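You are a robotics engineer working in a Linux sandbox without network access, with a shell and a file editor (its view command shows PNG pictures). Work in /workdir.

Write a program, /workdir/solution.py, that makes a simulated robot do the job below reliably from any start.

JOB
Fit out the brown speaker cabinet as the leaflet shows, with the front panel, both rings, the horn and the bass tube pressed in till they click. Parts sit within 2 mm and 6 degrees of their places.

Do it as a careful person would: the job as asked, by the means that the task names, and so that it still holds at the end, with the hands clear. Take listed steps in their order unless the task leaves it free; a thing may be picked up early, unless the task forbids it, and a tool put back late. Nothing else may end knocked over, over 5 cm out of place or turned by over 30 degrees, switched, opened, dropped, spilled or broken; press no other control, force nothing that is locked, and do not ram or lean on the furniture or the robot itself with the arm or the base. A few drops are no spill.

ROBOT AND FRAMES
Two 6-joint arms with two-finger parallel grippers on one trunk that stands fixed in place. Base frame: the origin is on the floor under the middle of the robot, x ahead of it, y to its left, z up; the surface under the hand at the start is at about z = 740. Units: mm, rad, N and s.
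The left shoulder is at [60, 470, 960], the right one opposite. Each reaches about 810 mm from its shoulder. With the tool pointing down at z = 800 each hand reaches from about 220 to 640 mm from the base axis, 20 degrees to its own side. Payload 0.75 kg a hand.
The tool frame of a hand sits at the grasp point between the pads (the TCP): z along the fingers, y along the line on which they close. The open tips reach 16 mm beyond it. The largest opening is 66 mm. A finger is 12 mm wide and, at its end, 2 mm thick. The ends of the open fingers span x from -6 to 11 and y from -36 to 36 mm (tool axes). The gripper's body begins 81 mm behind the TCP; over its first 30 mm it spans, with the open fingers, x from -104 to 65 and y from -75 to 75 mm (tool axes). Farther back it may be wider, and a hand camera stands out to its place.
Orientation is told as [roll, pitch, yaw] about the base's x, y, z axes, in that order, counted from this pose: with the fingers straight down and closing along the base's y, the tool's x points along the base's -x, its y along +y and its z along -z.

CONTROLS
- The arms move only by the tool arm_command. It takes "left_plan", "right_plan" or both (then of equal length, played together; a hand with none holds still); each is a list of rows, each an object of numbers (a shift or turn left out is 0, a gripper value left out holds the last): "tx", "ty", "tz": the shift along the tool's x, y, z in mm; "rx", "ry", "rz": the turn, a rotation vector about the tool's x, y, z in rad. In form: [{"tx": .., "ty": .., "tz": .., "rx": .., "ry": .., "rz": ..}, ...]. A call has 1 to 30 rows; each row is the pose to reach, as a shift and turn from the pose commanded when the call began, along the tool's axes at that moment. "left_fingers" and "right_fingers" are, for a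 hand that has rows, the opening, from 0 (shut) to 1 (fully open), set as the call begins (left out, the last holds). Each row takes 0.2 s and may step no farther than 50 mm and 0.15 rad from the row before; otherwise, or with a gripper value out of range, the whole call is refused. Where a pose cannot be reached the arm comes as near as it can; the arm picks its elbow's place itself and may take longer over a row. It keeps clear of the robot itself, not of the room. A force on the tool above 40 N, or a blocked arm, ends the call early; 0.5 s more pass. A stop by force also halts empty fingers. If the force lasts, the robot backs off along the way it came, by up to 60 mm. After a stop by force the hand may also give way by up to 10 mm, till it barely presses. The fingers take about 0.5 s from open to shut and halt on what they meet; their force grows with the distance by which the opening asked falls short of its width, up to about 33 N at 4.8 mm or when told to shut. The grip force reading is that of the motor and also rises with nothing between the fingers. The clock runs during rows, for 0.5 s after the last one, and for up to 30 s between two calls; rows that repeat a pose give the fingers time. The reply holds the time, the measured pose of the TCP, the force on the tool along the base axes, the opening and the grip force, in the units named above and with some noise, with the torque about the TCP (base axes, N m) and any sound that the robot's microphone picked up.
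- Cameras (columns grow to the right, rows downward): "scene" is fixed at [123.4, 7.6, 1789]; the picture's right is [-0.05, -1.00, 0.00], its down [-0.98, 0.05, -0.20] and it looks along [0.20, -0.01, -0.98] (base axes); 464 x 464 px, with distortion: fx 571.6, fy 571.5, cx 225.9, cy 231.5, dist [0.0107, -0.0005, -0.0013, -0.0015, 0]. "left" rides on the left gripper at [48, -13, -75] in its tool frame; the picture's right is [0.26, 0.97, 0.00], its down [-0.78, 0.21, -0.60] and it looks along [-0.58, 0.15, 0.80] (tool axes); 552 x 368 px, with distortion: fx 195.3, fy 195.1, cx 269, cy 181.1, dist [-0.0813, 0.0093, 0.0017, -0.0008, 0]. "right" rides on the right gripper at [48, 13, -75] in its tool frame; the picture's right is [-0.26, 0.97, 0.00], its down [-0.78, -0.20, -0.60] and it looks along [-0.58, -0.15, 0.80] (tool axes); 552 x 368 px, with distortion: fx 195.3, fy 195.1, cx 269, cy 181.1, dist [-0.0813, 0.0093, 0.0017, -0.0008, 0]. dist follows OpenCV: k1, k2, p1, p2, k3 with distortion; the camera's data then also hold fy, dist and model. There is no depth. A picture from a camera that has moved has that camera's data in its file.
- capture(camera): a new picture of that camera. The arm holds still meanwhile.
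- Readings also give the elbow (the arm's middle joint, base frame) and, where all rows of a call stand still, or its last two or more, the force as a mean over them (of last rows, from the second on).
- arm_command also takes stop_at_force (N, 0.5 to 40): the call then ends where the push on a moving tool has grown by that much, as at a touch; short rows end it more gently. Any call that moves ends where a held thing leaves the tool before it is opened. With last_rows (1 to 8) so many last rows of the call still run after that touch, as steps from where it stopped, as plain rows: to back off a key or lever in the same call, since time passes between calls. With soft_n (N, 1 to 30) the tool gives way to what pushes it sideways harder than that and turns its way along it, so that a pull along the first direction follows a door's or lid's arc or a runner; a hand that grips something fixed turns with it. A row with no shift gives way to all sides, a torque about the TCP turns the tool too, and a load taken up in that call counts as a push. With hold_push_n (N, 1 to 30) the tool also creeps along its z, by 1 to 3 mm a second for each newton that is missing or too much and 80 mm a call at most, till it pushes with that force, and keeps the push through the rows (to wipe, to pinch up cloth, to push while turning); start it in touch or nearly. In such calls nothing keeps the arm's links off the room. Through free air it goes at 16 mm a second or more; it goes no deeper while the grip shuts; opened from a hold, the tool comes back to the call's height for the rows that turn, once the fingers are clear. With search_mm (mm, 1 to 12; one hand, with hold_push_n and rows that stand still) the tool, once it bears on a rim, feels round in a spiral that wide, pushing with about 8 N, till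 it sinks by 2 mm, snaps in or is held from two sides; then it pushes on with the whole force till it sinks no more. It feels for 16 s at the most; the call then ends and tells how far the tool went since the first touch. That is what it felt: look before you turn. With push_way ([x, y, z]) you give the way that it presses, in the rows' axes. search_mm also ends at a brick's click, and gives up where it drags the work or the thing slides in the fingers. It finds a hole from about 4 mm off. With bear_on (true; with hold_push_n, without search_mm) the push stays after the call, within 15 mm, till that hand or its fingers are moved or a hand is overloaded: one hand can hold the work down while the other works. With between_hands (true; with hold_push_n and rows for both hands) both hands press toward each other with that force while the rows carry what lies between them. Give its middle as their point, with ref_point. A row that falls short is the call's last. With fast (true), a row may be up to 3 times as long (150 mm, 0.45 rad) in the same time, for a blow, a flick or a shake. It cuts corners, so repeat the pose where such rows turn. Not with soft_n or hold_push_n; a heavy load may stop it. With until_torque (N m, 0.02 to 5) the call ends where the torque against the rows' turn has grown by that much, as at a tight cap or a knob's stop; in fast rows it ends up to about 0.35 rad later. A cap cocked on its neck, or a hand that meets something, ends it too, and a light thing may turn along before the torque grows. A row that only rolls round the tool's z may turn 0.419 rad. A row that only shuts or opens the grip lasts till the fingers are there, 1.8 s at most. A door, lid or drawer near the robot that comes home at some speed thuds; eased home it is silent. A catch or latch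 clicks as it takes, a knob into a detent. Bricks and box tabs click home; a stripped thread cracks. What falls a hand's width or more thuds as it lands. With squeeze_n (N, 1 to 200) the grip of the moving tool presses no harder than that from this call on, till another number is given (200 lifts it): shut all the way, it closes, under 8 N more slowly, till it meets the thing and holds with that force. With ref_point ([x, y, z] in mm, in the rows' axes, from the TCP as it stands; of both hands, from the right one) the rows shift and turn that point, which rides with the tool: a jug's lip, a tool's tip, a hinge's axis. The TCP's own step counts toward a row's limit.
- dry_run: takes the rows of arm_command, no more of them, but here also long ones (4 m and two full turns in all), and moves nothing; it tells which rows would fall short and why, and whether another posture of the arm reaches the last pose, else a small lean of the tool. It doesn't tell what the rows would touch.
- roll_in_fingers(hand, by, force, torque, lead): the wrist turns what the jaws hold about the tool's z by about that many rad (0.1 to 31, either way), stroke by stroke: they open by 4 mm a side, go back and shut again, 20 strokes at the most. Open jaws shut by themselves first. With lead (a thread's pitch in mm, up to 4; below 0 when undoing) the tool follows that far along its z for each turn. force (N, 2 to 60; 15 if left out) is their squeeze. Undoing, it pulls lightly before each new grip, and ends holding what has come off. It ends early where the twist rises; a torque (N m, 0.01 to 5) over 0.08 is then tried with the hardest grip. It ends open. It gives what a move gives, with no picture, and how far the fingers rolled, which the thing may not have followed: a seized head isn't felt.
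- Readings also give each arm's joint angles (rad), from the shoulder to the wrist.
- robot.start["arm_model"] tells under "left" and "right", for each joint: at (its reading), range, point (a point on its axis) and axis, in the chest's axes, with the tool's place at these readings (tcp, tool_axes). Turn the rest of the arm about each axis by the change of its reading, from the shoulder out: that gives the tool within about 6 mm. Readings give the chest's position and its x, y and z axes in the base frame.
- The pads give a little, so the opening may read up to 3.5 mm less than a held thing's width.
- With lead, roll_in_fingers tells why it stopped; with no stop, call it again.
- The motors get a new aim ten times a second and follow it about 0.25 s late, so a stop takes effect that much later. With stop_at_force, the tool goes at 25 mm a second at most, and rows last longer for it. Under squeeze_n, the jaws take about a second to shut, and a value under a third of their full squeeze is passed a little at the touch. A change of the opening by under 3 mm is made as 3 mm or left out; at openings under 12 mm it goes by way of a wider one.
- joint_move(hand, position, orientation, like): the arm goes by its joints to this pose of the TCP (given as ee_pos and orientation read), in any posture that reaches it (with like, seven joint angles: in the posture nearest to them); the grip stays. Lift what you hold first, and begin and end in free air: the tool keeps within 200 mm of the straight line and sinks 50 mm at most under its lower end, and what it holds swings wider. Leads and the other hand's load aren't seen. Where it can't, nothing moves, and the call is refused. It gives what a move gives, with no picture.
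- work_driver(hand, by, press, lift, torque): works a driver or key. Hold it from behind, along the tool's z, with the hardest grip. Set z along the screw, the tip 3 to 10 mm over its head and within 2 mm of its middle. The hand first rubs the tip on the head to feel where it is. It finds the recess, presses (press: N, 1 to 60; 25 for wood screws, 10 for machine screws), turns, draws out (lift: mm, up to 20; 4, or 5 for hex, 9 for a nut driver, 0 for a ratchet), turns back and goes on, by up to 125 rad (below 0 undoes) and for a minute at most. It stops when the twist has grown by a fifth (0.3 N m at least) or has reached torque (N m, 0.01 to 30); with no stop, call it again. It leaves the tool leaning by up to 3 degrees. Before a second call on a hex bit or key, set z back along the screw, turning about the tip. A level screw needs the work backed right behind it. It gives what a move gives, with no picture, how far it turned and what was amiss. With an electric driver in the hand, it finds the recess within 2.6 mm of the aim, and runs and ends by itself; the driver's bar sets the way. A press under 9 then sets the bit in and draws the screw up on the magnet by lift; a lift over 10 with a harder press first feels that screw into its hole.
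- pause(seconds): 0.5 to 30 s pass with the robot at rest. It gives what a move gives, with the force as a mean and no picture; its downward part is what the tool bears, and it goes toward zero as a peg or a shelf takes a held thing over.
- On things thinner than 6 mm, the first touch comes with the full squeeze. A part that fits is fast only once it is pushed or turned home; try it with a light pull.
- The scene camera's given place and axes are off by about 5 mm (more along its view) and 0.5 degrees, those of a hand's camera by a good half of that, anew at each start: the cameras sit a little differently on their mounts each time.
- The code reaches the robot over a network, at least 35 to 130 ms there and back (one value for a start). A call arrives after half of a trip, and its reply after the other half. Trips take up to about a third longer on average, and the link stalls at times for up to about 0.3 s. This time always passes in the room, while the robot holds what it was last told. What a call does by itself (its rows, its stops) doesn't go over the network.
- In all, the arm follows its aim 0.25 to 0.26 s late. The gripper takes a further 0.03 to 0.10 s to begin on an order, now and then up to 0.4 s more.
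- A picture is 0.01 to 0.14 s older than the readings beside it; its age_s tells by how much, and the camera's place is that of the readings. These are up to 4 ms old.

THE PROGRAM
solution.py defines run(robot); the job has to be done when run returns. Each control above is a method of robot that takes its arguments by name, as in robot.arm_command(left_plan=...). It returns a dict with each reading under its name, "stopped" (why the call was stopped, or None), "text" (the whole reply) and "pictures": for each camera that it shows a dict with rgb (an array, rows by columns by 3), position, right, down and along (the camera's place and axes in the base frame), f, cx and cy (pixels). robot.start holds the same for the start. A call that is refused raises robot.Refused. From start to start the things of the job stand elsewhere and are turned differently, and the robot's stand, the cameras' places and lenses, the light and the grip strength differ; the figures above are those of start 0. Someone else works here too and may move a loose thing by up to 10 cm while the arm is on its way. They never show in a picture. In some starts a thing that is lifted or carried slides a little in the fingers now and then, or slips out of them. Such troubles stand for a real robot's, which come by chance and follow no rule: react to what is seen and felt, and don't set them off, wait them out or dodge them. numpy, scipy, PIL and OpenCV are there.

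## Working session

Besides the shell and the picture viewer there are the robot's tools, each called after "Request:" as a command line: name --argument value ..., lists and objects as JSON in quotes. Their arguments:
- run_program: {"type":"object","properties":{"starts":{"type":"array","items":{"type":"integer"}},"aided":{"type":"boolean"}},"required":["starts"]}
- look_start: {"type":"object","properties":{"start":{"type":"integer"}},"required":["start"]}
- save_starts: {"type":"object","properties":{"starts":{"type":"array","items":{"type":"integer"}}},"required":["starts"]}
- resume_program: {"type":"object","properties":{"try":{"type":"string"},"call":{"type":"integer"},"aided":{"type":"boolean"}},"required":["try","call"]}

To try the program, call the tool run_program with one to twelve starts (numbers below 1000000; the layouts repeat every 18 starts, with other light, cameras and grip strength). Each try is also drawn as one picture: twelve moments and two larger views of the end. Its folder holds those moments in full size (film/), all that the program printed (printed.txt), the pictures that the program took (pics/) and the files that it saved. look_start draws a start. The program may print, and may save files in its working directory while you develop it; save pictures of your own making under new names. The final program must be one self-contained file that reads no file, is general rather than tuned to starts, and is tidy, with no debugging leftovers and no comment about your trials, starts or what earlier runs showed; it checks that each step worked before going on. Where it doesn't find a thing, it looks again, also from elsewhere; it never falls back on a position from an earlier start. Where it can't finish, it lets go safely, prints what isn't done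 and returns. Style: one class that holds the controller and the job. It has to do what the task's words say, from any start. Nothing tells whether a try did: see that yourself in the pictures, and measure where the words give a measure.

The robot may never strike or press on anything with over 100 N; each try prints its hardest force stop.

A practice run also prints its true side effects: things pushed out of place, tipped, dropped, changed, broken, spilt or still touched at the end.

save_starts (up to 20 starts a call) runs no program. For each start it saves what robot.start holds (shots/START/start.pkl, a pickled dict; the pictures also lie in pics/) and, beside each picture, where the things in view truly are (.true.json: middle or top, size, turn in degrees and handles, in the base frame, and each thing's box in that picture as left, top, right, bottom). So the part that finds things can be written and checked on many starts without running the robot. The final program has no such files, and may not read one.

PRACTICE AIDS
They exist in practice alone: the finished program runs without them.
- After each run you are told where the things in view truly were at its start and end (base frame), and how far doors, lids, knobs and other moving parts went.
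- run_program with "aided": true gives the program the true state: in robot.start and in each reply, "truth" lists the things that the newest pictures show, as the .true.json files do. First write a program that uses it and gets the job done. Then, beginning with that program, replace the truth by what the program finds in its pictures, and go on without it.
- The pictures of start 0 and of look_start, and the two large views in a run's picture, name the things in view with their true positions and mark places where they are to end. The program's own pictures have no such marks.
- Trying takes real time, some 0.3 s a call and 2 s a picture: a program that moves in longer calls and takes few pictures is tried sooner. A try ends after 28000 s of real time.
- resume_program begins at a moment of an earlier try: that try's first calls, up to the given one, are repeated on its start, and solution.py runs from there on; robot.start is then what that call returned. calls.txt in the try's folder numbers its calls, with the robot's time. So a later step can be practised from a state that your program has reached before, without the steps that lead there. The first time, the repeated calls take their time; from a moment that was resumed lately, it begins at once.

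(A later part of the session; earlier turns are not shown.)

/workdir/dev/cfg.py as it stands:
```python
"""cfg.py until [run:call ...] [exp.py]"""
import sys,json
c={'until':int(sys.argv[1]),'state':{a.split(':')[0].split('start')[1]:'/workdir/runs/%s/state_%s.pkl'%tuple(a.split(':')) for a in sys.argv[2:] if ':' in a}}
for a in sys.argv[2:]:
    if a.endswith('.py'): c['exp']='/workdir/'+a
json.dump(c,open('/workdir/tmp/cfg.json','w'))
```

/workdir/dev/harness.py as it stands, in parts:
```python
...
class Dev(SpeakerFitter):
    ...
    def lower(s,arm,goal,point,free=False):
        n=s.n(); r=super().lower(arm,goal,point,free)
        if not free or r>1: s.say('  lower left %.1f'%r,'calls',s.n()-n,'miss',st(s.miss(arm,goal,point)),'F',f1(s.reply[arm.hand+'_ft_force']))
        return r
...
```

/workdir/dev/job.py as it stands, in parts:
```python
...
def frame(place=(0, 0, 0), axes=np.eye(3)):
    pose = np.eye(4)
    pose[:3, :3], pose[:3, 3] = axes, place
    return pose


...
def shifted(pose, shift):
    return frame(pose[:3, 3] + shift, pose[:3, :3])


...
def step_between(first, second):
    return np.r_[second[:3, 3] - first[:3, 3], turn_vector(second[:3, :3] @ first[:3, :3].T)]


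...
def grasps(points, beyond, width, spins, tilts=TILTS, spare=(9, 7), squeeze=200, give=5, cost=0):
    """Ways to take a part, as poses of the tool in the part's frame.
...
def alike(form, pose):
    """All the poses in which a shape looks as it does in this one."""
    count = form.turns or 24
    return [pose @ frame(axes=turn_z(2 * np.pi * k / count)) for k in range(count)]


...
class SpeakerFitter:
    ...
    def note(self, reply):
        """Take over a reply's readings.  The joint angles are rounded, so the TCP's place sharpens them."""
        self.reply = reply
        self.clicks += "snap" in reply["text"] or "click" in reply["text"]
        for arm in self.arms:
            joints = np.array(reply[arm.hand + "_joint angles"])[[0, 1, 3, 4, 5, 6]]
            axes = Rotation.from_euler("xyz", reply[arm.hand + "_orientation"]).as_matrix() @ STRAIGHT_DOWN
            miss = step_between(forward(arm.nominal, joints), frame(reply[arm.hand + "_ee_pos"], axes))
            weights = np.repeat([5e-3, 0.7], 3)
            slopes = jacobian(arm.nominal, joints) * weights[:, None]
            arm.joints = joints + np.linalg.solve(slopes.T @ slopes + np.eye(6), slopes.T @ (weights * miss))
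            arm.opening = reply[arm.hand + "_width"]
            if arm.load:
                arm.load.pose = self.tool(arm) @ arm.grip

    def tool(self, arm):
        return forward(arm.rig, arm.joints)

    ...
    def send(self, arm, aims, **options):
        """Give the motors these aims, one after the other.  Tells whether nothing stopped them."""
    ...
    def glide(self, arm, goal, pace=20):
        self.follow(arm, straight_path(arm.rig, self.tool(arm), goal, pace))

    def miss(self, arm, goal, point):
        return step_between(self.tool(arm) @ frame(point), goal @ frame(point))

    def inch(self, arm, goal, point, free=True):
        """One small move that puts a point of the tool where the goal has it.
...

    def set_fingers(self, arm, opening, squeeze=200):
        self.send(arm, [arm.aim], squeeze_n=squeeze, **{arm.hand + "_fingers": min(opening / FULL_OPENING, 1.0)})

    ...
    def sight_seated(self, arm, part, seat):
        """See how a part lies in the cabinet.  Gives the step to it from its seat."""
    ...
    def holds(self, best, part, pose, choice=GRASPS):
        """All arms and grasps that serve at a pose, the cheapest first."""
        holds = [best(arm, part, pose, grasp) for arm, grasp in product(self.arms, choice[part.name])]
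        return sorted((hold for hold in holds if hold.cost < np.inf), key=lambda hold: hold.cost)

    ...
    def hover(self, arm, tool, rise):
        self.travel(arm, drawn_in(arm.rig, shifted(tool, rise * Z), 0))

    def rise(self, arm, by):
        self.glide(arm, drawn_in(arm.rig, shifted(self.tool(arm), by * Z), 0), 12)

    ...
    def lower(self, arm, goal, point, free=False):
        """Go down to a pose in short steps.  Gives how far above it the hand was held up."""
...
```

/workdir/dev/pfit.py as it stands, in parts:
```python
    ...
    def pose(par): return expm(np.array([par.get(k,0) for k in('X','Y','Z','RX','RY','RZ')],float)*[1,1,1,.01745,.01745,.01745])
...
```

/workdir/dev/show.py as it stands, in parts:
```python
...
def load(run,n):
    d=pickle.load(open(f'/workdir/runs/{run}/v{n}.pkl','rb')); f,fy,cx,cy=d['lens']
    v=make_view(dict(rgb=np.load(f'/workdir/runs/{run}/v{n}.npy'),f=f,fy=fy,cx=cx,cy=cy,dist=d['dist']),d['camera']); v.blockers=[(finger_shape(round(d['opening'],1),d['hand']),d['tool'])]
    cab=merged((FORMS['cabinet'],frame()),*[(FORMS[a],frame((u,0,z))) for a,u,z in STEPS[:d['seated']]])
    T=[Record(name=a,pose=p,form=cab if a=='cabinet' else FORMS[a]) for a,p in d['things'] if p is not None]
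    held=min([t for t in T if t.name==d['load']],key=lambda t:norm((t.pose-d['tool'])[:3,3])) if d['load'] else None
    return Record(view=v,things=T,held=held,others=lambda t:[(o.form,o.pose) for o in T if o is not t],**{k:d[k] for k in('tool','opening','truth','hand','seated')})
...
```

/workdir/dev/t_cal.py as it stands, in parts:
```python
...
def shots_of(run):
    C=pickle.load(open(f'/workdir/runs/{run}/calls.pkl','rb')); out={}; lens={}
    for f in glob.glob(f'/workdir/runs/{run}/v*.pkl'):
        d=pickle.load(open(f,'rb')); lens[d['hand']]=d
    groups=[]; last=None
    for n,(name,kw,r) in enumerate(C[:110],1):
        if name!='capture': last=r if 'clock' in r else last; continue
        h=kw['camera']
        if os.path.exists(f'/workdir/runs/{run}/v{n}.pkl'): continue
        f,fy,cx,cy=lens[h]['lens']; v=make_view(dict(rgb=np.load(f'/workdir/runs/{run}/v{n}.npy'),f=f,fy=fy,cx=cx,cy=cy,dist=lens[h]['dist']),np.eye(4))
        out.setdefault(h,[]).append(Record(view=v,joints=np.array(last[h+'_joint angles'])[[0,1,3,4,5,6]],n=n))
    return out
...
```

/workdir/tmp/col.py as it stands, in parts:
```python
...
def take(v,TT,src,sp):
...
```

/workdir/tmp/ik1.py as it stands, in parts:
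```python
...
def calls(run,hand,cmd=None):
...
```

Request:
resume_program --try "036_start48" --call 276 --aided true

```text
start 48: the program ran to its end; ended at 848 s after 306 calls; force stops 0; side effects: none; picture: runs/038_start48/film.png
truly, at the start (base frame, mm): brown speaker cabinet middle [481.0, -108.0, 771.0], turned -88.0 degrees; green crossover board middle [402.0, 191.0, 751.0], turned -170.0 degrees; foam block middle [467.0, 162.0, 758.0], turned 171.0 degrees; cabinet brace middle [547.0, 88.0, 768.0], turned -87.0 degrees; cabinet brace middle [595.0, 91.0, 768.0], turned -87.0 degrees; woofer middle [457.0, -327.0, 756.0], turned -6.0 degrees; woofer middle [546.0, -290.0, 756.0], turned -149.0 degrees; tweeter middle [648.0, -357.0, 752.0], turned -68.0 degrees; grey front panel middle [518.0, -205.0, 748.0], turned -92.0 degrees; silver trim ring middle [391.0, -12.0, 745.0], turned -1.0 degrees; silver trim ring middle [489.0, 4.0, 745.0], turned -65.0 degrees; red tweeter horn middle [570.0, -14.0, 747.0], turned -77.0 degrees; black bass tube middle [407.0, 72.0, 754.0], turned -3.0 degrees; brace stand middle [571.0, 89.0, 748.0], turned -87.0 degrees; black heat sink middle [475.0, 295.0, 758.0], turned -82.0 degrees; red fuse middle [410.0, 345.0, 756.0], turned -90.0 degrees
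truly, at the end (base frame, mm): brown speaker cabinet middle [481.0, -106.0, 771.0], turned -88.0 degrees; green crossover board middle [402.0, 191.0, 751.0], turned -170.0 degrees; foam block middle [464.0, 57.0, 758.0], turned -150.0 degrees; cabinet brace middle [415.0, -107.0, 771.0], turned -88.0 degrees; cabinet brace middle [517.0, -105.0, 771.0], turned -89.0 degrees; woofer middle [457.0, -327.0, 756.0], turned -6.0 degrees; woofer middle [546.0, -290.0, 756.0], turned -149.0 degrees; tweeter middle [648.0, -357.0, 752.0], turned -68.0 degrees; grey front panel middle [518.0, -205.0, 748.0], turned -92.0 degrees; silver trim ring middle [391.0, -12.0, 745.0], turned -1.0 degrees; silver trim ring middle [489.0, 4.0, 745.0], turned -65.0 degrees; red tweeter horn middle [570.0, -14.0, 747.0], turned -77.0 degrees; black bass tube middle [407.0, 72.0, 754.0], turned -3.0 degrees; brace stand middle [571.0, 89.0, 748.0], turned -87.0 degrees; black heat sink middle [475.0, 295.0, 758.0], turned -82.0 degrees; speaker leaflet middle [723.0, -79.0, 887.0], turned -93.0 degrees
 276   538s plan foam 14.2 right w38 tilt 24 drop 11 seat (1s)
0 [28.4 40.6] True [0.2 -1.2 -11.3] [0.7 -0.1 -0.3] tool [-0.1 0.4 -0.4] held [-0.6 0.3 0.0] T[463.0 56.0 768.0] y-151. T[464.0 57.0 758.0] y-
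1 [29.3 33.1 36.2 39.4 39.4] True [-0.9 0.1 -11.0] [1.1 0.5 -0.1] tool [-1.1 0.0 -1.7] held [-1.1 -0.5 -0.0] T[463.0 55.0 769.0] y-150. T[463.0 55.0 758.0] y-
2 [30.2 30.4 40.6] True [0.7 -0.6 -10.4] [0.2 -0.4 0.5] tool [1.1 -0.7 0.3] held [-0.1 0.4 0.0] T[462.0 58.0 768.0] y-151. T[462.0 59.0 758.0] y-
3 [29.3 39.4] True [-0.1 -0.1 -10.7] [1.0 0.2 0.3] tool [-1.0 0.0 -0.4] held [-0.9 -0.1 -0.0] T[461.0 55.0 767.0] y-150. T[462.0 55.0 758.0] y-
4 [28.7 36.0 38.9] True [0.6 0.6 -9.1] [-0.6 -0.5 -0.2] tool [0.7 -0.8 0.2] held [0.6 0.5 -0.0] T[464.0 56.0 767.0] y-150. T[463.0 56.0 758.0] y-
0 [29.6 40.6] True [-0.0 -2.0 -12.1] [0.7 0.2 -0.2] tool [0.2 0.5 -1.6] held [-0.6 -0.1 -0.0] T[463.0 55.0 770.0] y-150. T[465.0 56.0 758.0] y-
1 [29.6 31.0 36.5 39.4 39.4] True [1.2 -1.2 -10.8] [1.0 -0.1 -0.3] tool [0.6 2.0 -0.3] held [-0.9 0.1 0.0] T[461.0 55.0 769.0] y-150. T[462.0 57.0 758.0] y-
2 [29.3 29.9 40.0] True [-0.2 0.3 -11.9] [1.3 0.4 1.1] tool [-1.0 1.3 -4.0] held [-1.2 -0.3 -0.0] T[462.0 56.0 769.0] y-150. T[462.0 55.0 758.0] y-
3 [29.3 39.4] True [-0.6 -0.1 -11.3] [1.3 0.1 0.3] tool [-1.6 1.0 -2.3] held [-1.2 0.0 0.0] T[463.0 55.0 767.0] y-150. T[463.0 55.0 758.0] y-
4 [29.6 35.7 38.6] True [-0.3 -0.7 -12.7] [1.1 0.3 -0.9] tool [0.3 -0.2 -0.5] held [-1.1 -0.4 -0.0] T[463.0 56.0 771.0] y-151. T[464.0 56.0 758.0] y-
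0 [29.6 41.5] True [0.2 -1.5 -11.2] [1.5 0.7 0.6] tool [-0.4 0.5 -2.3] held [-1.5 -0.5 -0.0] T[463.0 56.0 768.0] y-150. T[464.0 57.0 758.0] y-
GAVE UP the fingers missed the foam
```

```bash
cd /workdir/dev; python3 - <<'E'
from dbg import *
for run,base in (('036_start48',0),('036_start45',0),('038_start48',276)):
    C=pickle.load(open(f'/workdir/runs/{run}/calls.pkl','rb')); last=None; out=[]
    for n,(name,kw,r) in enumerate(C,base+1):
        if name=='capture': continue
        for h in('right','left'):
            if h+'_fingers' in kw and last:
                d=np.subtract(r[h+'_ee_pos'],last[h+'_ee_pos']); dj=1e3*np.subtract(r[h+'_joint angles'],last[h+'_joint angles'])[[0,1,3,4,5,6]]
                if norm(d)>2 or (run=='036_start48' and n==316): print(run,n,h[0],'%.0f>%.0f'%(last[h+'_width'],r[h+'_width']),d,dj.round(),'F',last[h+'_ft_force'],r[h+'_ft_force'],'dt %.1f'%(r['clock']-last['clock']))
                out.append(norm(d))
        last=r
    print(len(out),np.percentile(out,[25,50,75,90]))
E
```

```text
036_start48 64 l 66>18 [-1.4  0.6 -2.7] [ 0.  0.  7.  4. -4. -3.] F [1.8, -1.9, 1.4] [-2.2, 0.8, 1.0] dt 1.7
036_start48 76 l 18>5 [ 1.5 -1.7  1. ] [ 0.  0.  0.  9. -8. -7.] F [-5.1, 2.5, 1.2] [0.8, -0.1, 1.3] dt 1.2
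036_start48 154 r 66>30 [-1.  -1.2 -1.6] [ 2.  3.  0. -5.  3.  0.] F [1.1, 0.4, 1.7] [-0.8, -2.5, 1.4] dt 1.2
036_start48 244 r 5>15 [-1.4 -0.4 -2. ] [ 0.  4.  0. -2.  5.  0.] F [2.5, 0.5, 1.6] [-3.8, -2.6, 0.8] dt 1.2
036_start48 282 r 15>48 [1.6 1.3 1. ] [  0.  -2.   2.  -5. -11.   4.] F [-4.6, -7.5, 1.1] [-0.9, -0.2, 0.5] dt 1.2
036_start48 316 r 29>41 [-2.8  1.  -2.4] [4. 3. 0. 0. 7. 0.] F [-0.3, -0.2, 1.1] [-3.2, -1.9, 0.5] dt 1.3
17 [0.64 1.58 2.29 2.73]
036_start45 76 l 66>18 [-0.3  0.1 -2.8] [ 0.  3.  5.  4. -4. -4.] F [1.3, -0.8, 1.1] [2.0, -1.6, 0.4] dt 1.7
036_start45 84 l 18>5 [ 2.8 -1.5  0.5] [  0.   2.  -2.   3. -14. -10.] F [-5.5, 3.8, 1.5] [2.3, -1.3, 0.0] dt 1.3
036_start45 149 l 58>66 [-0.2 -0.8 -5.4] [  0.  11.   0.   0. -12.   5.] F [-2.9, 3.6, 9.2] [0.2, -0.1, 1.4] dt 1.0
036_start45 156 r 66>18 [-1.  -1.  -2.6] [0. 5. 0. 2. 4. 0.] F [1.0, 0.3, 1.6] [-0.3, 0.3, 0.2] dt 2.1
036_start45 263 l 38>51 [ 1.   0.5 -5.3] [ -2.   9.   2.  -2. -11.   7.] F [-1.4, 2.0, 8.1] [0.1, -1.3, 0.7] dt 1.2
036_start45 270 r 15>48 [-0.8 -1.2 -3.4] [  0.   0.  12.   0. -10.   0.] F [1.1, -0.1, 1.0] [1.3, 1.2, 0.3] dt 1.3
036_start45 528 r 51>59 [ 2.9  0.5 -0.1] [ -5.   1.  -2.   4. -10.  -4.] F [-2.3, -3.0, -0.6] [-0.2, 0.8, 0.8] dt 1.2
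036_start45 657 r 66>66 [-0.8 -0.4 -2. ] [0. 4. 0. 0. 1. 0.] F [-2.7, -2.6, 0.3] [-4.0, -4.6, 0.0] dt 1.1
44 [0.52 1.12 1.73 2.96]
038_start48 317 r 48>31 [-2.4 -0.4 -3.2] [ 3.  7. -5. -6. 10.  5.] F [1.1, 1.6, 0.8] [0.6, 0.4, 2.8] dt 2.0
038_start48 374 r 48>32 [ 0.9 -1.6 -1.6] [-2.  2.  0.  1.  2.  0.] F [-0.9, -1.3, 1.5] [-1.0, -1.8, 2.8] dt 1.8
038_start48 485 r 29>30 [-0.1 -0.7 -3.8] [  0.  -2.  15.  -7. -19.   7.] F [4.9, 6.5, -1.0] [4.3, 5.9, -1.7] dt 1.3
038_start48 511 r 29>39 [-0.1 -1.8 -2.3] [-4.  0.  7.  8. -1.  0.] F [2.9, 6.1, -0.8] [1.3, 3.1, -0.4] dt 1.2
038_start48 559 r 48>30 [-0.7 -1.6 -4. ] [-2.  6.  2.  2.  2.  0.] F [1.0, 0.2, 0.4] [2.8, 2.6, 2.2] dt 2.1
038_start48 569 r 30>42 [-0.4 -0.6 -2.2] [ -2.   0.  10.  -3. -11.   9.] F [3.1, 5.8, -1.0] [4.0, 5.6, -1.2] dt 1.3
038_start48 582 r 48>48 [ 0.  -0.4 -2.1] [0. 4. 0. 0. 0. 0.] F [-0.2, 0.1, 1.7] [-0.7, -1.0, 1.2] dt 0.8
43 [0.6  1.01 1.68 2.41]
```

```bash
cd /workdir; cat > tmp/e10.py <<'E'
def work(s):
    part=[t for t in s.things if t.name=='foam'][0]
    plan=s.plan(part,frame((71.6,0,8.1))); take=plan.take; arm=take.arm; s.say=lambda *a: None
    goal=shifted(take.pose@take.grasp.tool,45*Z); s.hover(arm,goal,30); rng=np.random.default_rng(1)
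    def d(f):
        j=arm.joints; f(); return ' '.join('%.0f'%x for x in 1e3*(arm.joints-j))
    for k in range(12):
        g=shifted(goal,np.r_[rng.normal(size=2)*3,0]); s.glide(arm,shifted(g,18*Z)); s.lower(arm,g,FINGERTIP,True)
        out=['lead '+' '.join('%.0f'%x for x in 1e3*(arm.aim-arm.joints-arm.sag))]
        if k%3==2: out.append('relax '+d(lambda:s.send(arm,[arm.joints+arm.sag])))
        if k%3==1: out+=['P '+d(lambda:s.note(s.robot.pause(seconds=.5))),'P '+d(lambda:s.note(s.robot.pause(seconds=2))),'Z '+d(lambda:s.send(arm,[arm.aim]))]
        out.append('F '+d(lambda:s.set_fingers(arm,30+15*(k%2))))
        out.append('F '+d(lambda:s.set_fingers(arm,37)))
        print(' | '.join(out),flush=True)
Dev.work=work
E
python3 dev/cfg.py 12 036_start48:276 tmp/e10.py
```

```text
(no output)
```

Request:
resume_program --try "036_start48" --call 276

```text
start 48: the program ran to its end; ended at 688 s after 133 calls; force stops 0; side effects: none; picture: runs/039_start48/film.png
truly, at the start (base frame, mm): brown speaker cabinet middle [481.0, -108.0, 771.0], turned -88.0 degrees; green crossover board middle [402.0, 191.0, 751.0], turned -170.0 degrees; foam block middle [467.0, 162.0, 758.0], turned 171.0 degrees; cabinet brace middle [547.0, 88.0, 768.0], turned -87.0 degrees; cabinet brace middle [595.0, 91.0, 768.0], turned -87.0 degrees; woofer middle [457.0, -327.0, 756.0], turned -6.0 degrees; woofer middle [546.0, -290.0, 756.0], turned -149.0 degrees; tweeter middle [648.0, -357.0, 752.0], turned -68.0 degrees; grey front panel middle [518.0, -205.0, 748.0], turned -92.0 degrees; silver trim ring middle [391.0, -12.0, 745.0], turned -1.0 degrees; silver trim ring middle [489.0, 4.0, 745.0], turned -65.0 degrees; red tweeter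 horn middle [570.0, -14.0, 747.0], turned -77.0 degrees; black bass tube middle [407.0, 72.0, 754.0], turned -3.0 degrees; brace stand middle [571.0, 89.0, 748.0], turned -87.0 degrees; black heat sink middle [475.0, 295.0, 758.0], turned -82.0 degrees; red fuse middle [410.0, 345.0, 756.0], turned -90.0 degrees
truly, at the end (base frame, mm): brown speaker cabinet middle [481.0, -106.0, 771.0], turned -88.0 degrees; green crossover board middle [402.0, 191.0, 751.0], turned -170.0 degrees; foam block middle [462.0, 57.0, 758.0], turned -150.0 degrees; cabinet brace middle [415.0, -107.0, 771.0], turned -88.0 degrees; cabinet brace middle [517.0, -105.0, 771.0], turned -89.0 degrees; woofer middle [457.0, -327.0, 756.0], turned -6.0 degrees; woofer middle [546.0, -290.0, 756.0], turned -149.0 degrees; tweeter middle [648.0, -357.0, 752.0], turned -68.0 degrees; grey front panel middle [518.0, -205.0, 748.0], turned -92.0 degrees; silver trim ring middle [391.0, -12.0, 745.0], turned -1.0 degrees; silver trim ring middle [489.0, 4.0, 745.0], turned -65.0 degrees; red tweeter horn middle [570.0, -14.0, 747.0], turned -77.0 degrees; black bass tube middle [407.0, 72.0, 754.0], turned -3.0 degrees; brace stand middle [571.0, 89.0, 748.0], turned -87.0 degrees; black heat sink middle [475.0, 295.0, 758.0], turned -82.0 degrees; speaker leaflet middle [723.0, -79.0, 887.0], turned -93.0 degrees
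 276   538s plan foam 14.2 right w38 tilt 24 drop 11 seat (1s)
lead -3 14 -25 6 11 -1 | F 0 2 -3 6 13 -2 | F 0 0 -1 1 1 0
lead -4 -13 0 -4 -2 11 | P -0 -1 1 -0 -1 -0 | P -0 -1 1 -0 0 -0 | Z -0 -1 1 -0 -0 0 | F -0 0 8 -9 -10 9 | F -0 -0 -0 -0 5 0
lead -6 15 0 4 1 -9 | relax -1 -0 2 -1 -5 -0 | F 0 -0 -0 -0 0 -0 | F 0 -1 7 -0 -9 2
lead -3 -6 2 -1 -1 9 | F -0 -1 1 0 -1 2 | F -0 -1 2 -0 -2 1
lead 3 14 4 0 -5 2 | P 0 0 -0 -2 -0 0 | P 1 0 -0 -0 -0 0 | Z 0 -0 0 -0 -0 -1 | F 0 1 -2 0 1 1 | F 0 0 -0 0 -0 0
lead -6 -8 6 5 -2 -2 | relax 0 -1 7 0 -7 -0 | F -0 -0 0 -2 0 -0 | F 0 -1 17 0 -14 -0
lead 4 -5 8 -0 -1 3 | F 0 -0 4 -0 -3 1 | F -0 -1 3 0 -0 0
lead -5 9 5 5 -6 1 | P -0 1 -2 0 1 -0 | P -0 0 -1 -0 -0 -0 | Z -0 -0 -0 -0 -0 -0 | F 0 -1 3 0 -8 3 | F -0 0 -0 -0 -0 -0
lead -4 -9 4 3 5 2 | relax -1 1 -0 -0 -1 1 | F -0 -0 0 -1 3 -0 | F 0 -0 0 -0 -2 0
lead 4 -6 12 2 -3 2 | F 1 -0 0 1 7 0 | F -0 0 -0 -0 -5 2
lead -5 15 -20 3 10 -2 | P -0 -0 2 -0 -2 -1 | P -0 -0 2 0 -0 1 | Z -0 0 0 -0 0 -0 | F -0 1 -3 -2 13 -0 | F 0 1 -10 5 6 -3
lead -3 12 -1 0 -4 -1 | relax 0 2 -12 -0 11 -1 | F 0 0 0 2 -3 1 | F -0 3 -10 0 16 -2
```

```bash
cd /workdir; cat > tmp/e10.py <<'E'
def work(s):
    part=[t for t in s.things if t.name=='foam'][0]
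    plan=s.plan(part,frame((71.6,0,8.1))); take=plan.take; arm=take.arm; s.say=lambda *a: None
    goal=shifted(take.pose@take.grasp.tool,45*Z); s.hover(arm,goal,30); rng=np.random.default_rng(1)
    z={'tx':0.}
    V={'fing':lambda k:dict(right_plan=[z],right_fingers=.4+.2*(k%2)),'fing+sq':lambda k:dict(right_plan=[z],right_fingers=.4+.2*(k%2),squeeze_n=200),
       'fing4rows':lambda k:dict(right_plan=[z]*4,right_fingers=.4+.2*(k%2)),'zero':lambda k:dict(right_plan=[z]),'zero4':lambda k:dict(right_plan=[z]*4),
       'tiny':lambda k:dict(right_plan=[{'tx':.02*(-1)**k}]),'small':lambda k:dict(right_plan=[{'ty':.3*(-1)**k}]),'sq':lambda k:dict(right_plan=[z],squeeze_n=200),
       'both':lambda k:dict(right_plan=[z],left_plan=[z],right_fingers=.4+.2*(k%2))}
    for name,f in V.items():
        s.glide(arm,shifted(goal,18*Z)); s.lower(arm,goal,FINGERTIP,True); j=arm.joints; t=s.tool(arm); out=[]; c=s.reply['clock']
        for k in range(8):
            s.note(s.robot.arm_command(**f(k))); out.append('%.0f,%.0f,%.0f'%tuple(1e3*(arm.joints-j)[[1,2,4]])+'F%.0f'%s.reply['right_ft_force'][1])
        print(name,'%.1fs'%((s.reply['clock']-c)/8),' '.join(out),flush=True)
Dev.work=work
E
python3 dev/cfg.py 12 036_start48:276 tmp/e10.py
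```

```text
(no output)
```

Request:
resume_program --try "036_start48" --call 276

```text
start 48: the program ran to its end; ended at 701 s after 147 calls; force stops 0; side effects: none; picture: runs/040_start48/film.png
truly, at the start (base frame, mm): brown speaker cabinet middle [481.0, -108.0, 771.0], turned -88.0 degrees; green crossover board middle [402.0, 191.0, 751.0], turned -170.0 degrees; foam block middle [467.0, 162.0, 758.0], turned 171.0 degrees; cabinet brace middle [547.0, 88.0, 768.0], turned -87.0 degrees; cabinet brace middle [595.0, 91.0, 768.0], turned -87.0 degrees; woofer middle [457.0, -327.0, 756.0], turned -6.0 degrees; woofer middle [546.0, -290.0, 756.0], turned -149.0 degrees; tweeter middle [648.0, -357.0, 752.0], turned -68.0 degrees; grey front panel middle [518.0, -205.0, 748.0], turned -92.0 degrees; silver trim ring middle [391.0, -12.0, 745.0], turned -1.0 degrees; silver trim ring middle [489.0, 4.0, 745.0], turned -65.0 degrees; red tweeter horn middle [570.0, -14.0, 747.0], turned -77.0 degrees; black bass tube middle [407.0, 72.0, 754.0], turned -3.0 degrees; brace stand middle [571.0, 89.0, 748.0], turned -87.0 degrees; black heat sink middle [475.0, 295.0, 758.0], turned -82.0 degrees; red fuse middle [410.0, 345.0, 756.0], turned -90.0 degrees
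truly, at the end (base frame, mm): brown speaker cabinet middle [481.0, -106.0, 771.0], turned -88.0 degrees; green crossover board middle [402.0, 191.0, 751.0], turned -170.0 degrees; foam block middle [462.0, 57.0, 758.0], turned -150.0 degrees; cabinet brace middle [415.0, -107.0, 771.0], turned -88.0 degrees; cabinet brace middle [517.0, -105.0, 771.0], turned -89.0 degrees; woofer middle [457.0, -327.0, 756.0], turned -6.0 degrees; woofer middle [546.0, -290.0, 756.0], turned -149.0 degrees; tweeter middle [648.0, -357.0, 752.0], turned -68.0 degrees; grey front panel middle [518.0, -205.0, 748.0], turned -92.0 degrees; silver trim ring middle [391.0, -12.0, 745.0], turned -1.0 degrees; silver trim ring middle [489.0, 4.0, 745.0], turned -65.0 degrees; red tweeter horn middle [570.0, -14.0, 747.0], turned -77.0 degrees; black bass tube middle [407.0, 72.0, 754.0], turned -3.0 degrees; brace stand middle [571.0, 89.0, 748.0], turned -87.0 degrees; black heat sink middle [475.0, 295.0, 758.0], turned -82.0 degrees; speaker leaflet middle [723.0, -79.0, 887.0], turned -93.0 degrees
 276   538s plan foam 14.2 right w38 tilt 24 drop 11 seat (1s)
fing 1.0s 0,0,0F4 -1,15,-15F6 -1,14,-10F4 -1,14,-10F6 -2,16,-14F7 -1,14,-3F-1 -1,12,1F-5 -1,17,-3F-3
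fing+sq 1.0s -2,9,-13F3 1,4,1F-8 -0,9,-14F-0 0,8,-11F-1 1,7,-6F-4 -0,8,-11F1 1,7,-6F-5 2,-0,4F-8
fing4rows 1.6s -1,7,-8F6 -1,2,0F3 -2,6,-10F6 -2,7,-10F6 -3,9,-10F6 -2,4,4F-3 -3,6,-7F4 -3,6,-2F2
zero 0.8s 3,-0,5F-3 3,-1,5F-3 4,-1,5F-4 4,-1,5F-3 4,-1,5F-2 4,-1,5F-3 4,-1,5F-3 4,-1,5F-3
zero4 1.4s -0,0,0F5 -1,2,-0F4 -2,2,0F4 -2,2,0F4 -2,2,0F4 -3,3,0F6 -3,3,0F4 -3,3,0F5
tiny 0.8s 0,4,-7F2 -0,5,-8F3 -0,5,-8F2 0,5,-8F4 0,5,-8F2 -0,7,-8F2 -0,7,-8F3 0,7,-8F2
small 0.8s -0,0,2F2 -0,-0,2F3 -1,-0,2F3 -1,0,2F2 -1,0,2F2 -1,0,2F3 -2,0,2F2 -2,-0,2F2
sq 0.8s 1,-1,0F-7 1,-2,0F-7 1,-2,0F-7 1,-3,0F-7 1,-3,-0F-6 1,-3,-0F-7 2,-4,0F-6 2,-4,0F-5
both 1.0s -0,8,-10F7 0,7,1F-1 -1,8,-7F6 -1,8,-7F6 -2,9,-8F4 -2,19,-17F8 -3,19,-18F7 -3,19,-17F6
```

```bash
cd /workdir; cat > tmp/e11.py <<'E'
def work(s):
    part=[t for t in s.things if t.name=='foam'][0]; seat=frame((71.6,0,8.1)); s.say=lambda *a: None
    P={'foam':grasps([(0,0,35.5)],0,16,range(0,180,15),spare=(0,0))}
    for k,(want,deep) in enumerate([((4,0),2.5),((-4,0),2.5),((0,3),2.5),((0,-3),2.5),((4,0),1.2),((-4,0),4),((0,3),4),((0,-3),1.2)]):
        h=s.holds(s.best_take,part,part.pose,P)[0]; arm=h.arm; tool=inv(s.cabinet.pose)@h.pose@h.grasp.tool; G=lambda z:shifted(s.cabinet.pose@tool,z*Z)
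        if not k: print(arm.hand,h.cost,np.arccos(-tool[2,2])/DEGREE,f1(tool[:3,1])); s.hover(arm,G(0),50); s.set_fingers(arm,16)
        a=s.sight_seated(arm,part,inv(s.cabinet.pose)@min(alike(part.form,s.cabinet.pose@seat),key=lambda p:norm(p-part.pose))); c0=s.cabinet.pose; T0=s.tru(s,part)[:30]
        low=np.abs(tool[2,0])*5
        s.glide(arm,G(16)); s.lower(arm,G(6+low),FINGERTIP,True); s.lower(arm,G(low-deep),FINGERTIP); t0=s.tool(arm); z=-s.miss(arm,G(low),FINGERTIP)[2]
        goal=shifted(t0,c0[:3,:2]@want)
        for _ in range(3): s.inch(arm,goal,FINGERTIP,False)
        m=step_between(t0@frame(FINGERTIP),s.tool(arm)@frame(FINGERTIP))[:3]; F=s.reply[arm.hand+'_ft_force']
        s.rise(arm,50)
        b=s.sight_seated(arm,part,inv(s.cabinet.pose)@min(alike(part.form,s.cabinet.pose@seat),key=lambda p:norm(p-part.pose)))
        print(want,'z%.1f'%z,'tool',f1(m),'foam',st(b-a),'now',f1(b[:3]),'cab',f1((s.cabinet.pose-c0)[:2,3]),T0,s.tru(s,part)[:30],flush=True)
Dev.work=work
E
python3 dev/cfg.py 12 036_start48:318 tmp/e11.py
```

```text
(no output)
```

Request:
resume_program --try "036_start48" --call 318 --aided true

```text
start 48: the program ran to its end; ended at 743 s after 117 calls; force stops 0; side effects: none; picture: runs/041_start48/film.png
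truly, at the start (base frame, mm): brown speaker cabinet middle [481.0, -108.0, 771.0], turned -88.0 degrees; green crossover board middle [402.0, 191.0, 751.0], turned -170.0 degrees; foam block middle [467.0, 162.0, 758.0], turned 171.0 degrees; cabinet brace middle [547.0, 88.0, 768.0], turned -87.0 degrees; cabinet brace middle [595.0, 91.0, 768.0], turned -87.0 degrees; woofer middle [457.0, -327.0, 756.0], turned -6.0 degrees; woofer middle [546.0, -290.0, 756.0], turned -149.0 degrees; tweeter middle [648.0, -357.0, 752.0], turned -68.0 degrees; grey front panel middle [518.0, -205.0, 748.0], turned -92.0 degrees; silver trim ring middle [391.0, -12.0, 745.0], turned -1.0 degrees; silver trim ring middle [489.0, 4.0, 745.0], turned -65.0 degrees; red tweeter horn middle [570.0, -14.0, 747.0], turned -77.0 degrees; black bass tube middle [407.0, 72.0, 754.0], turned -3.0 degrees; brace stand middle [571.0, 89.0, 748.0], turned -87.0 degrees; black heat sink middle [475.0, 295.0, 758.0], turned -82.0 degrees; red fuse middle [410.0, 345.0, 756.0], turned -90.0 degrees
truly, at the end (base frame, mm): brown speaker cabinet middle [480.0, -106.0, 771.0], turned -89.0 degrees; green crossover board middle [402.0, 191.0, 751.0], turned -170.0 degrees; foam block middle [543.0, -100.0, 766.0], turned -89.0 degrees; cabinet brace middle [414.0, -107.0, 771.0], turned -89.0 degrees; cabinet brace middle [516.0, -106.0, 771.0], turned -89.0 degrees; woofer middle [457.0, -327.0, 756.0], turned -6.0 degrees; woofer middle [546.0, -290.0, 756.0], turned -149.0 degrees; tweeter middle [648.0, -357.0, 752.0], turned -68.0 degrees; grey front panel middle [518.0, -205.0, 748.0], turned -92.0 degrees; silver trim ring middle [391.0, -12.0, 745.0], turned -1.0 degrees; silver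 trim ring middle [489.0, 4.0, 745.0], turned -65.0 degrees; red tweeter horn middle [570.0, -14.0, 747.0], turned -77.0 degrees; black bass tube middle [407.0, 72.0, 754.0], turned -3.0 degrees; speaker leaflet middle [723.0, -79.0, 887.0], turned -93.0 degrees; brace stand middle [571.0, 89.0, 748.0], turned -87.0 degrees; orange scrap tray middle [545.0, -450.0, 751.0], turned -90.0 degrees
right 1.2316249459051063 12.709985507531513 [0.0 1.0 0.0]
(4, 0) z-2.5 tool [1.8 0.5 -0.3] foam [1.4 -0.3 -0.4][0.1 1.2 0.2] now [-3.5 -0.3 -0.8] cab [0.0 0.4] T[547.0 -104.0 766.0] y-89.0 t T[548.0 -105.0 766.0] y-89.0 t
(-4, 0) z-3.1 tool [-2.2 -0.4 0.2] foam [-3.0 0.2 -0.4][-1.6 0.5 -0.1] now [-6.6 -0.2 -1.1] cab [0.3 -0.1] T[548.0 -105.0 766.0] y-89.0 t T[545.0 -104.0 766.0] y-89.0 t
(0, 3) z-4.4 tool [1.2 1.9 0.3] foam [1.5 3.5 -0.9][0.5 -1.4 0.2] now [-5.0 3.6 -1.5] cab [-0.1 0.4] T[545.0 -104.0 766.0] y-89.0 t T[546.0 -100.0 766.0] y-90.0 t
(0, -3) z-2.2 tool [0.1 -0.1 -0.2] foam [-0.5 1.1 0.4][-0.5 0.3 0.5] now [-5.6 4.7 -1.1] cab [0.2 0.0] T[546.0 -100.0 766.0] y-90.0 t T[546.0 -99.0 766.0] y-89.0 t0
(4, 0) z-1.5 tool [1.8 0.2 -1.6] foam [2.7 0.8 -1.6][2.7 -3.5 1.1] now [-2.9 5.5 -2.8] cab [0.1 0.2] T[546.0 -99.0 766.0] y-89.0 t0 T[547.0 -99.0 766.0] y-89.0 t0
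(-4, 0) z-4.1 tool [-1.6 -0.5 0.1] foam [-2.0 -1.2 1.5][0.5 0.1 1.4] now [-6.7 3.6 0.6] cab [0.1 0.2] T[547.0 -99.0 766.0] y-89.0 t0 T[545.0 -100.0 766.0] y-89.0 t
(0, 3) z-3.7 tool [0.7 2.0 -0.1] foam [1.5 2.0 -4.3][2.3 -2.1 1.1] now [-5.2 5.7 -3.8] cab [0.5 -0.1] T[545.0 -100.0 766.0] y-89.0 t T[544.0 -99.0 766.0] y-89.0 t0
(0, -3) z-1.6 tool [-0.7 -1.2 -0.5] foam [0.9 -3.4 -4.1][-1.7 0.1 1.0] now [-4.4 2.1 -7.6] cab [0.2 0.2] T[544.0 -99.0 766.0] y-89.0 t0 T[543.0 -100.0 766.0] y-89.0 t
```

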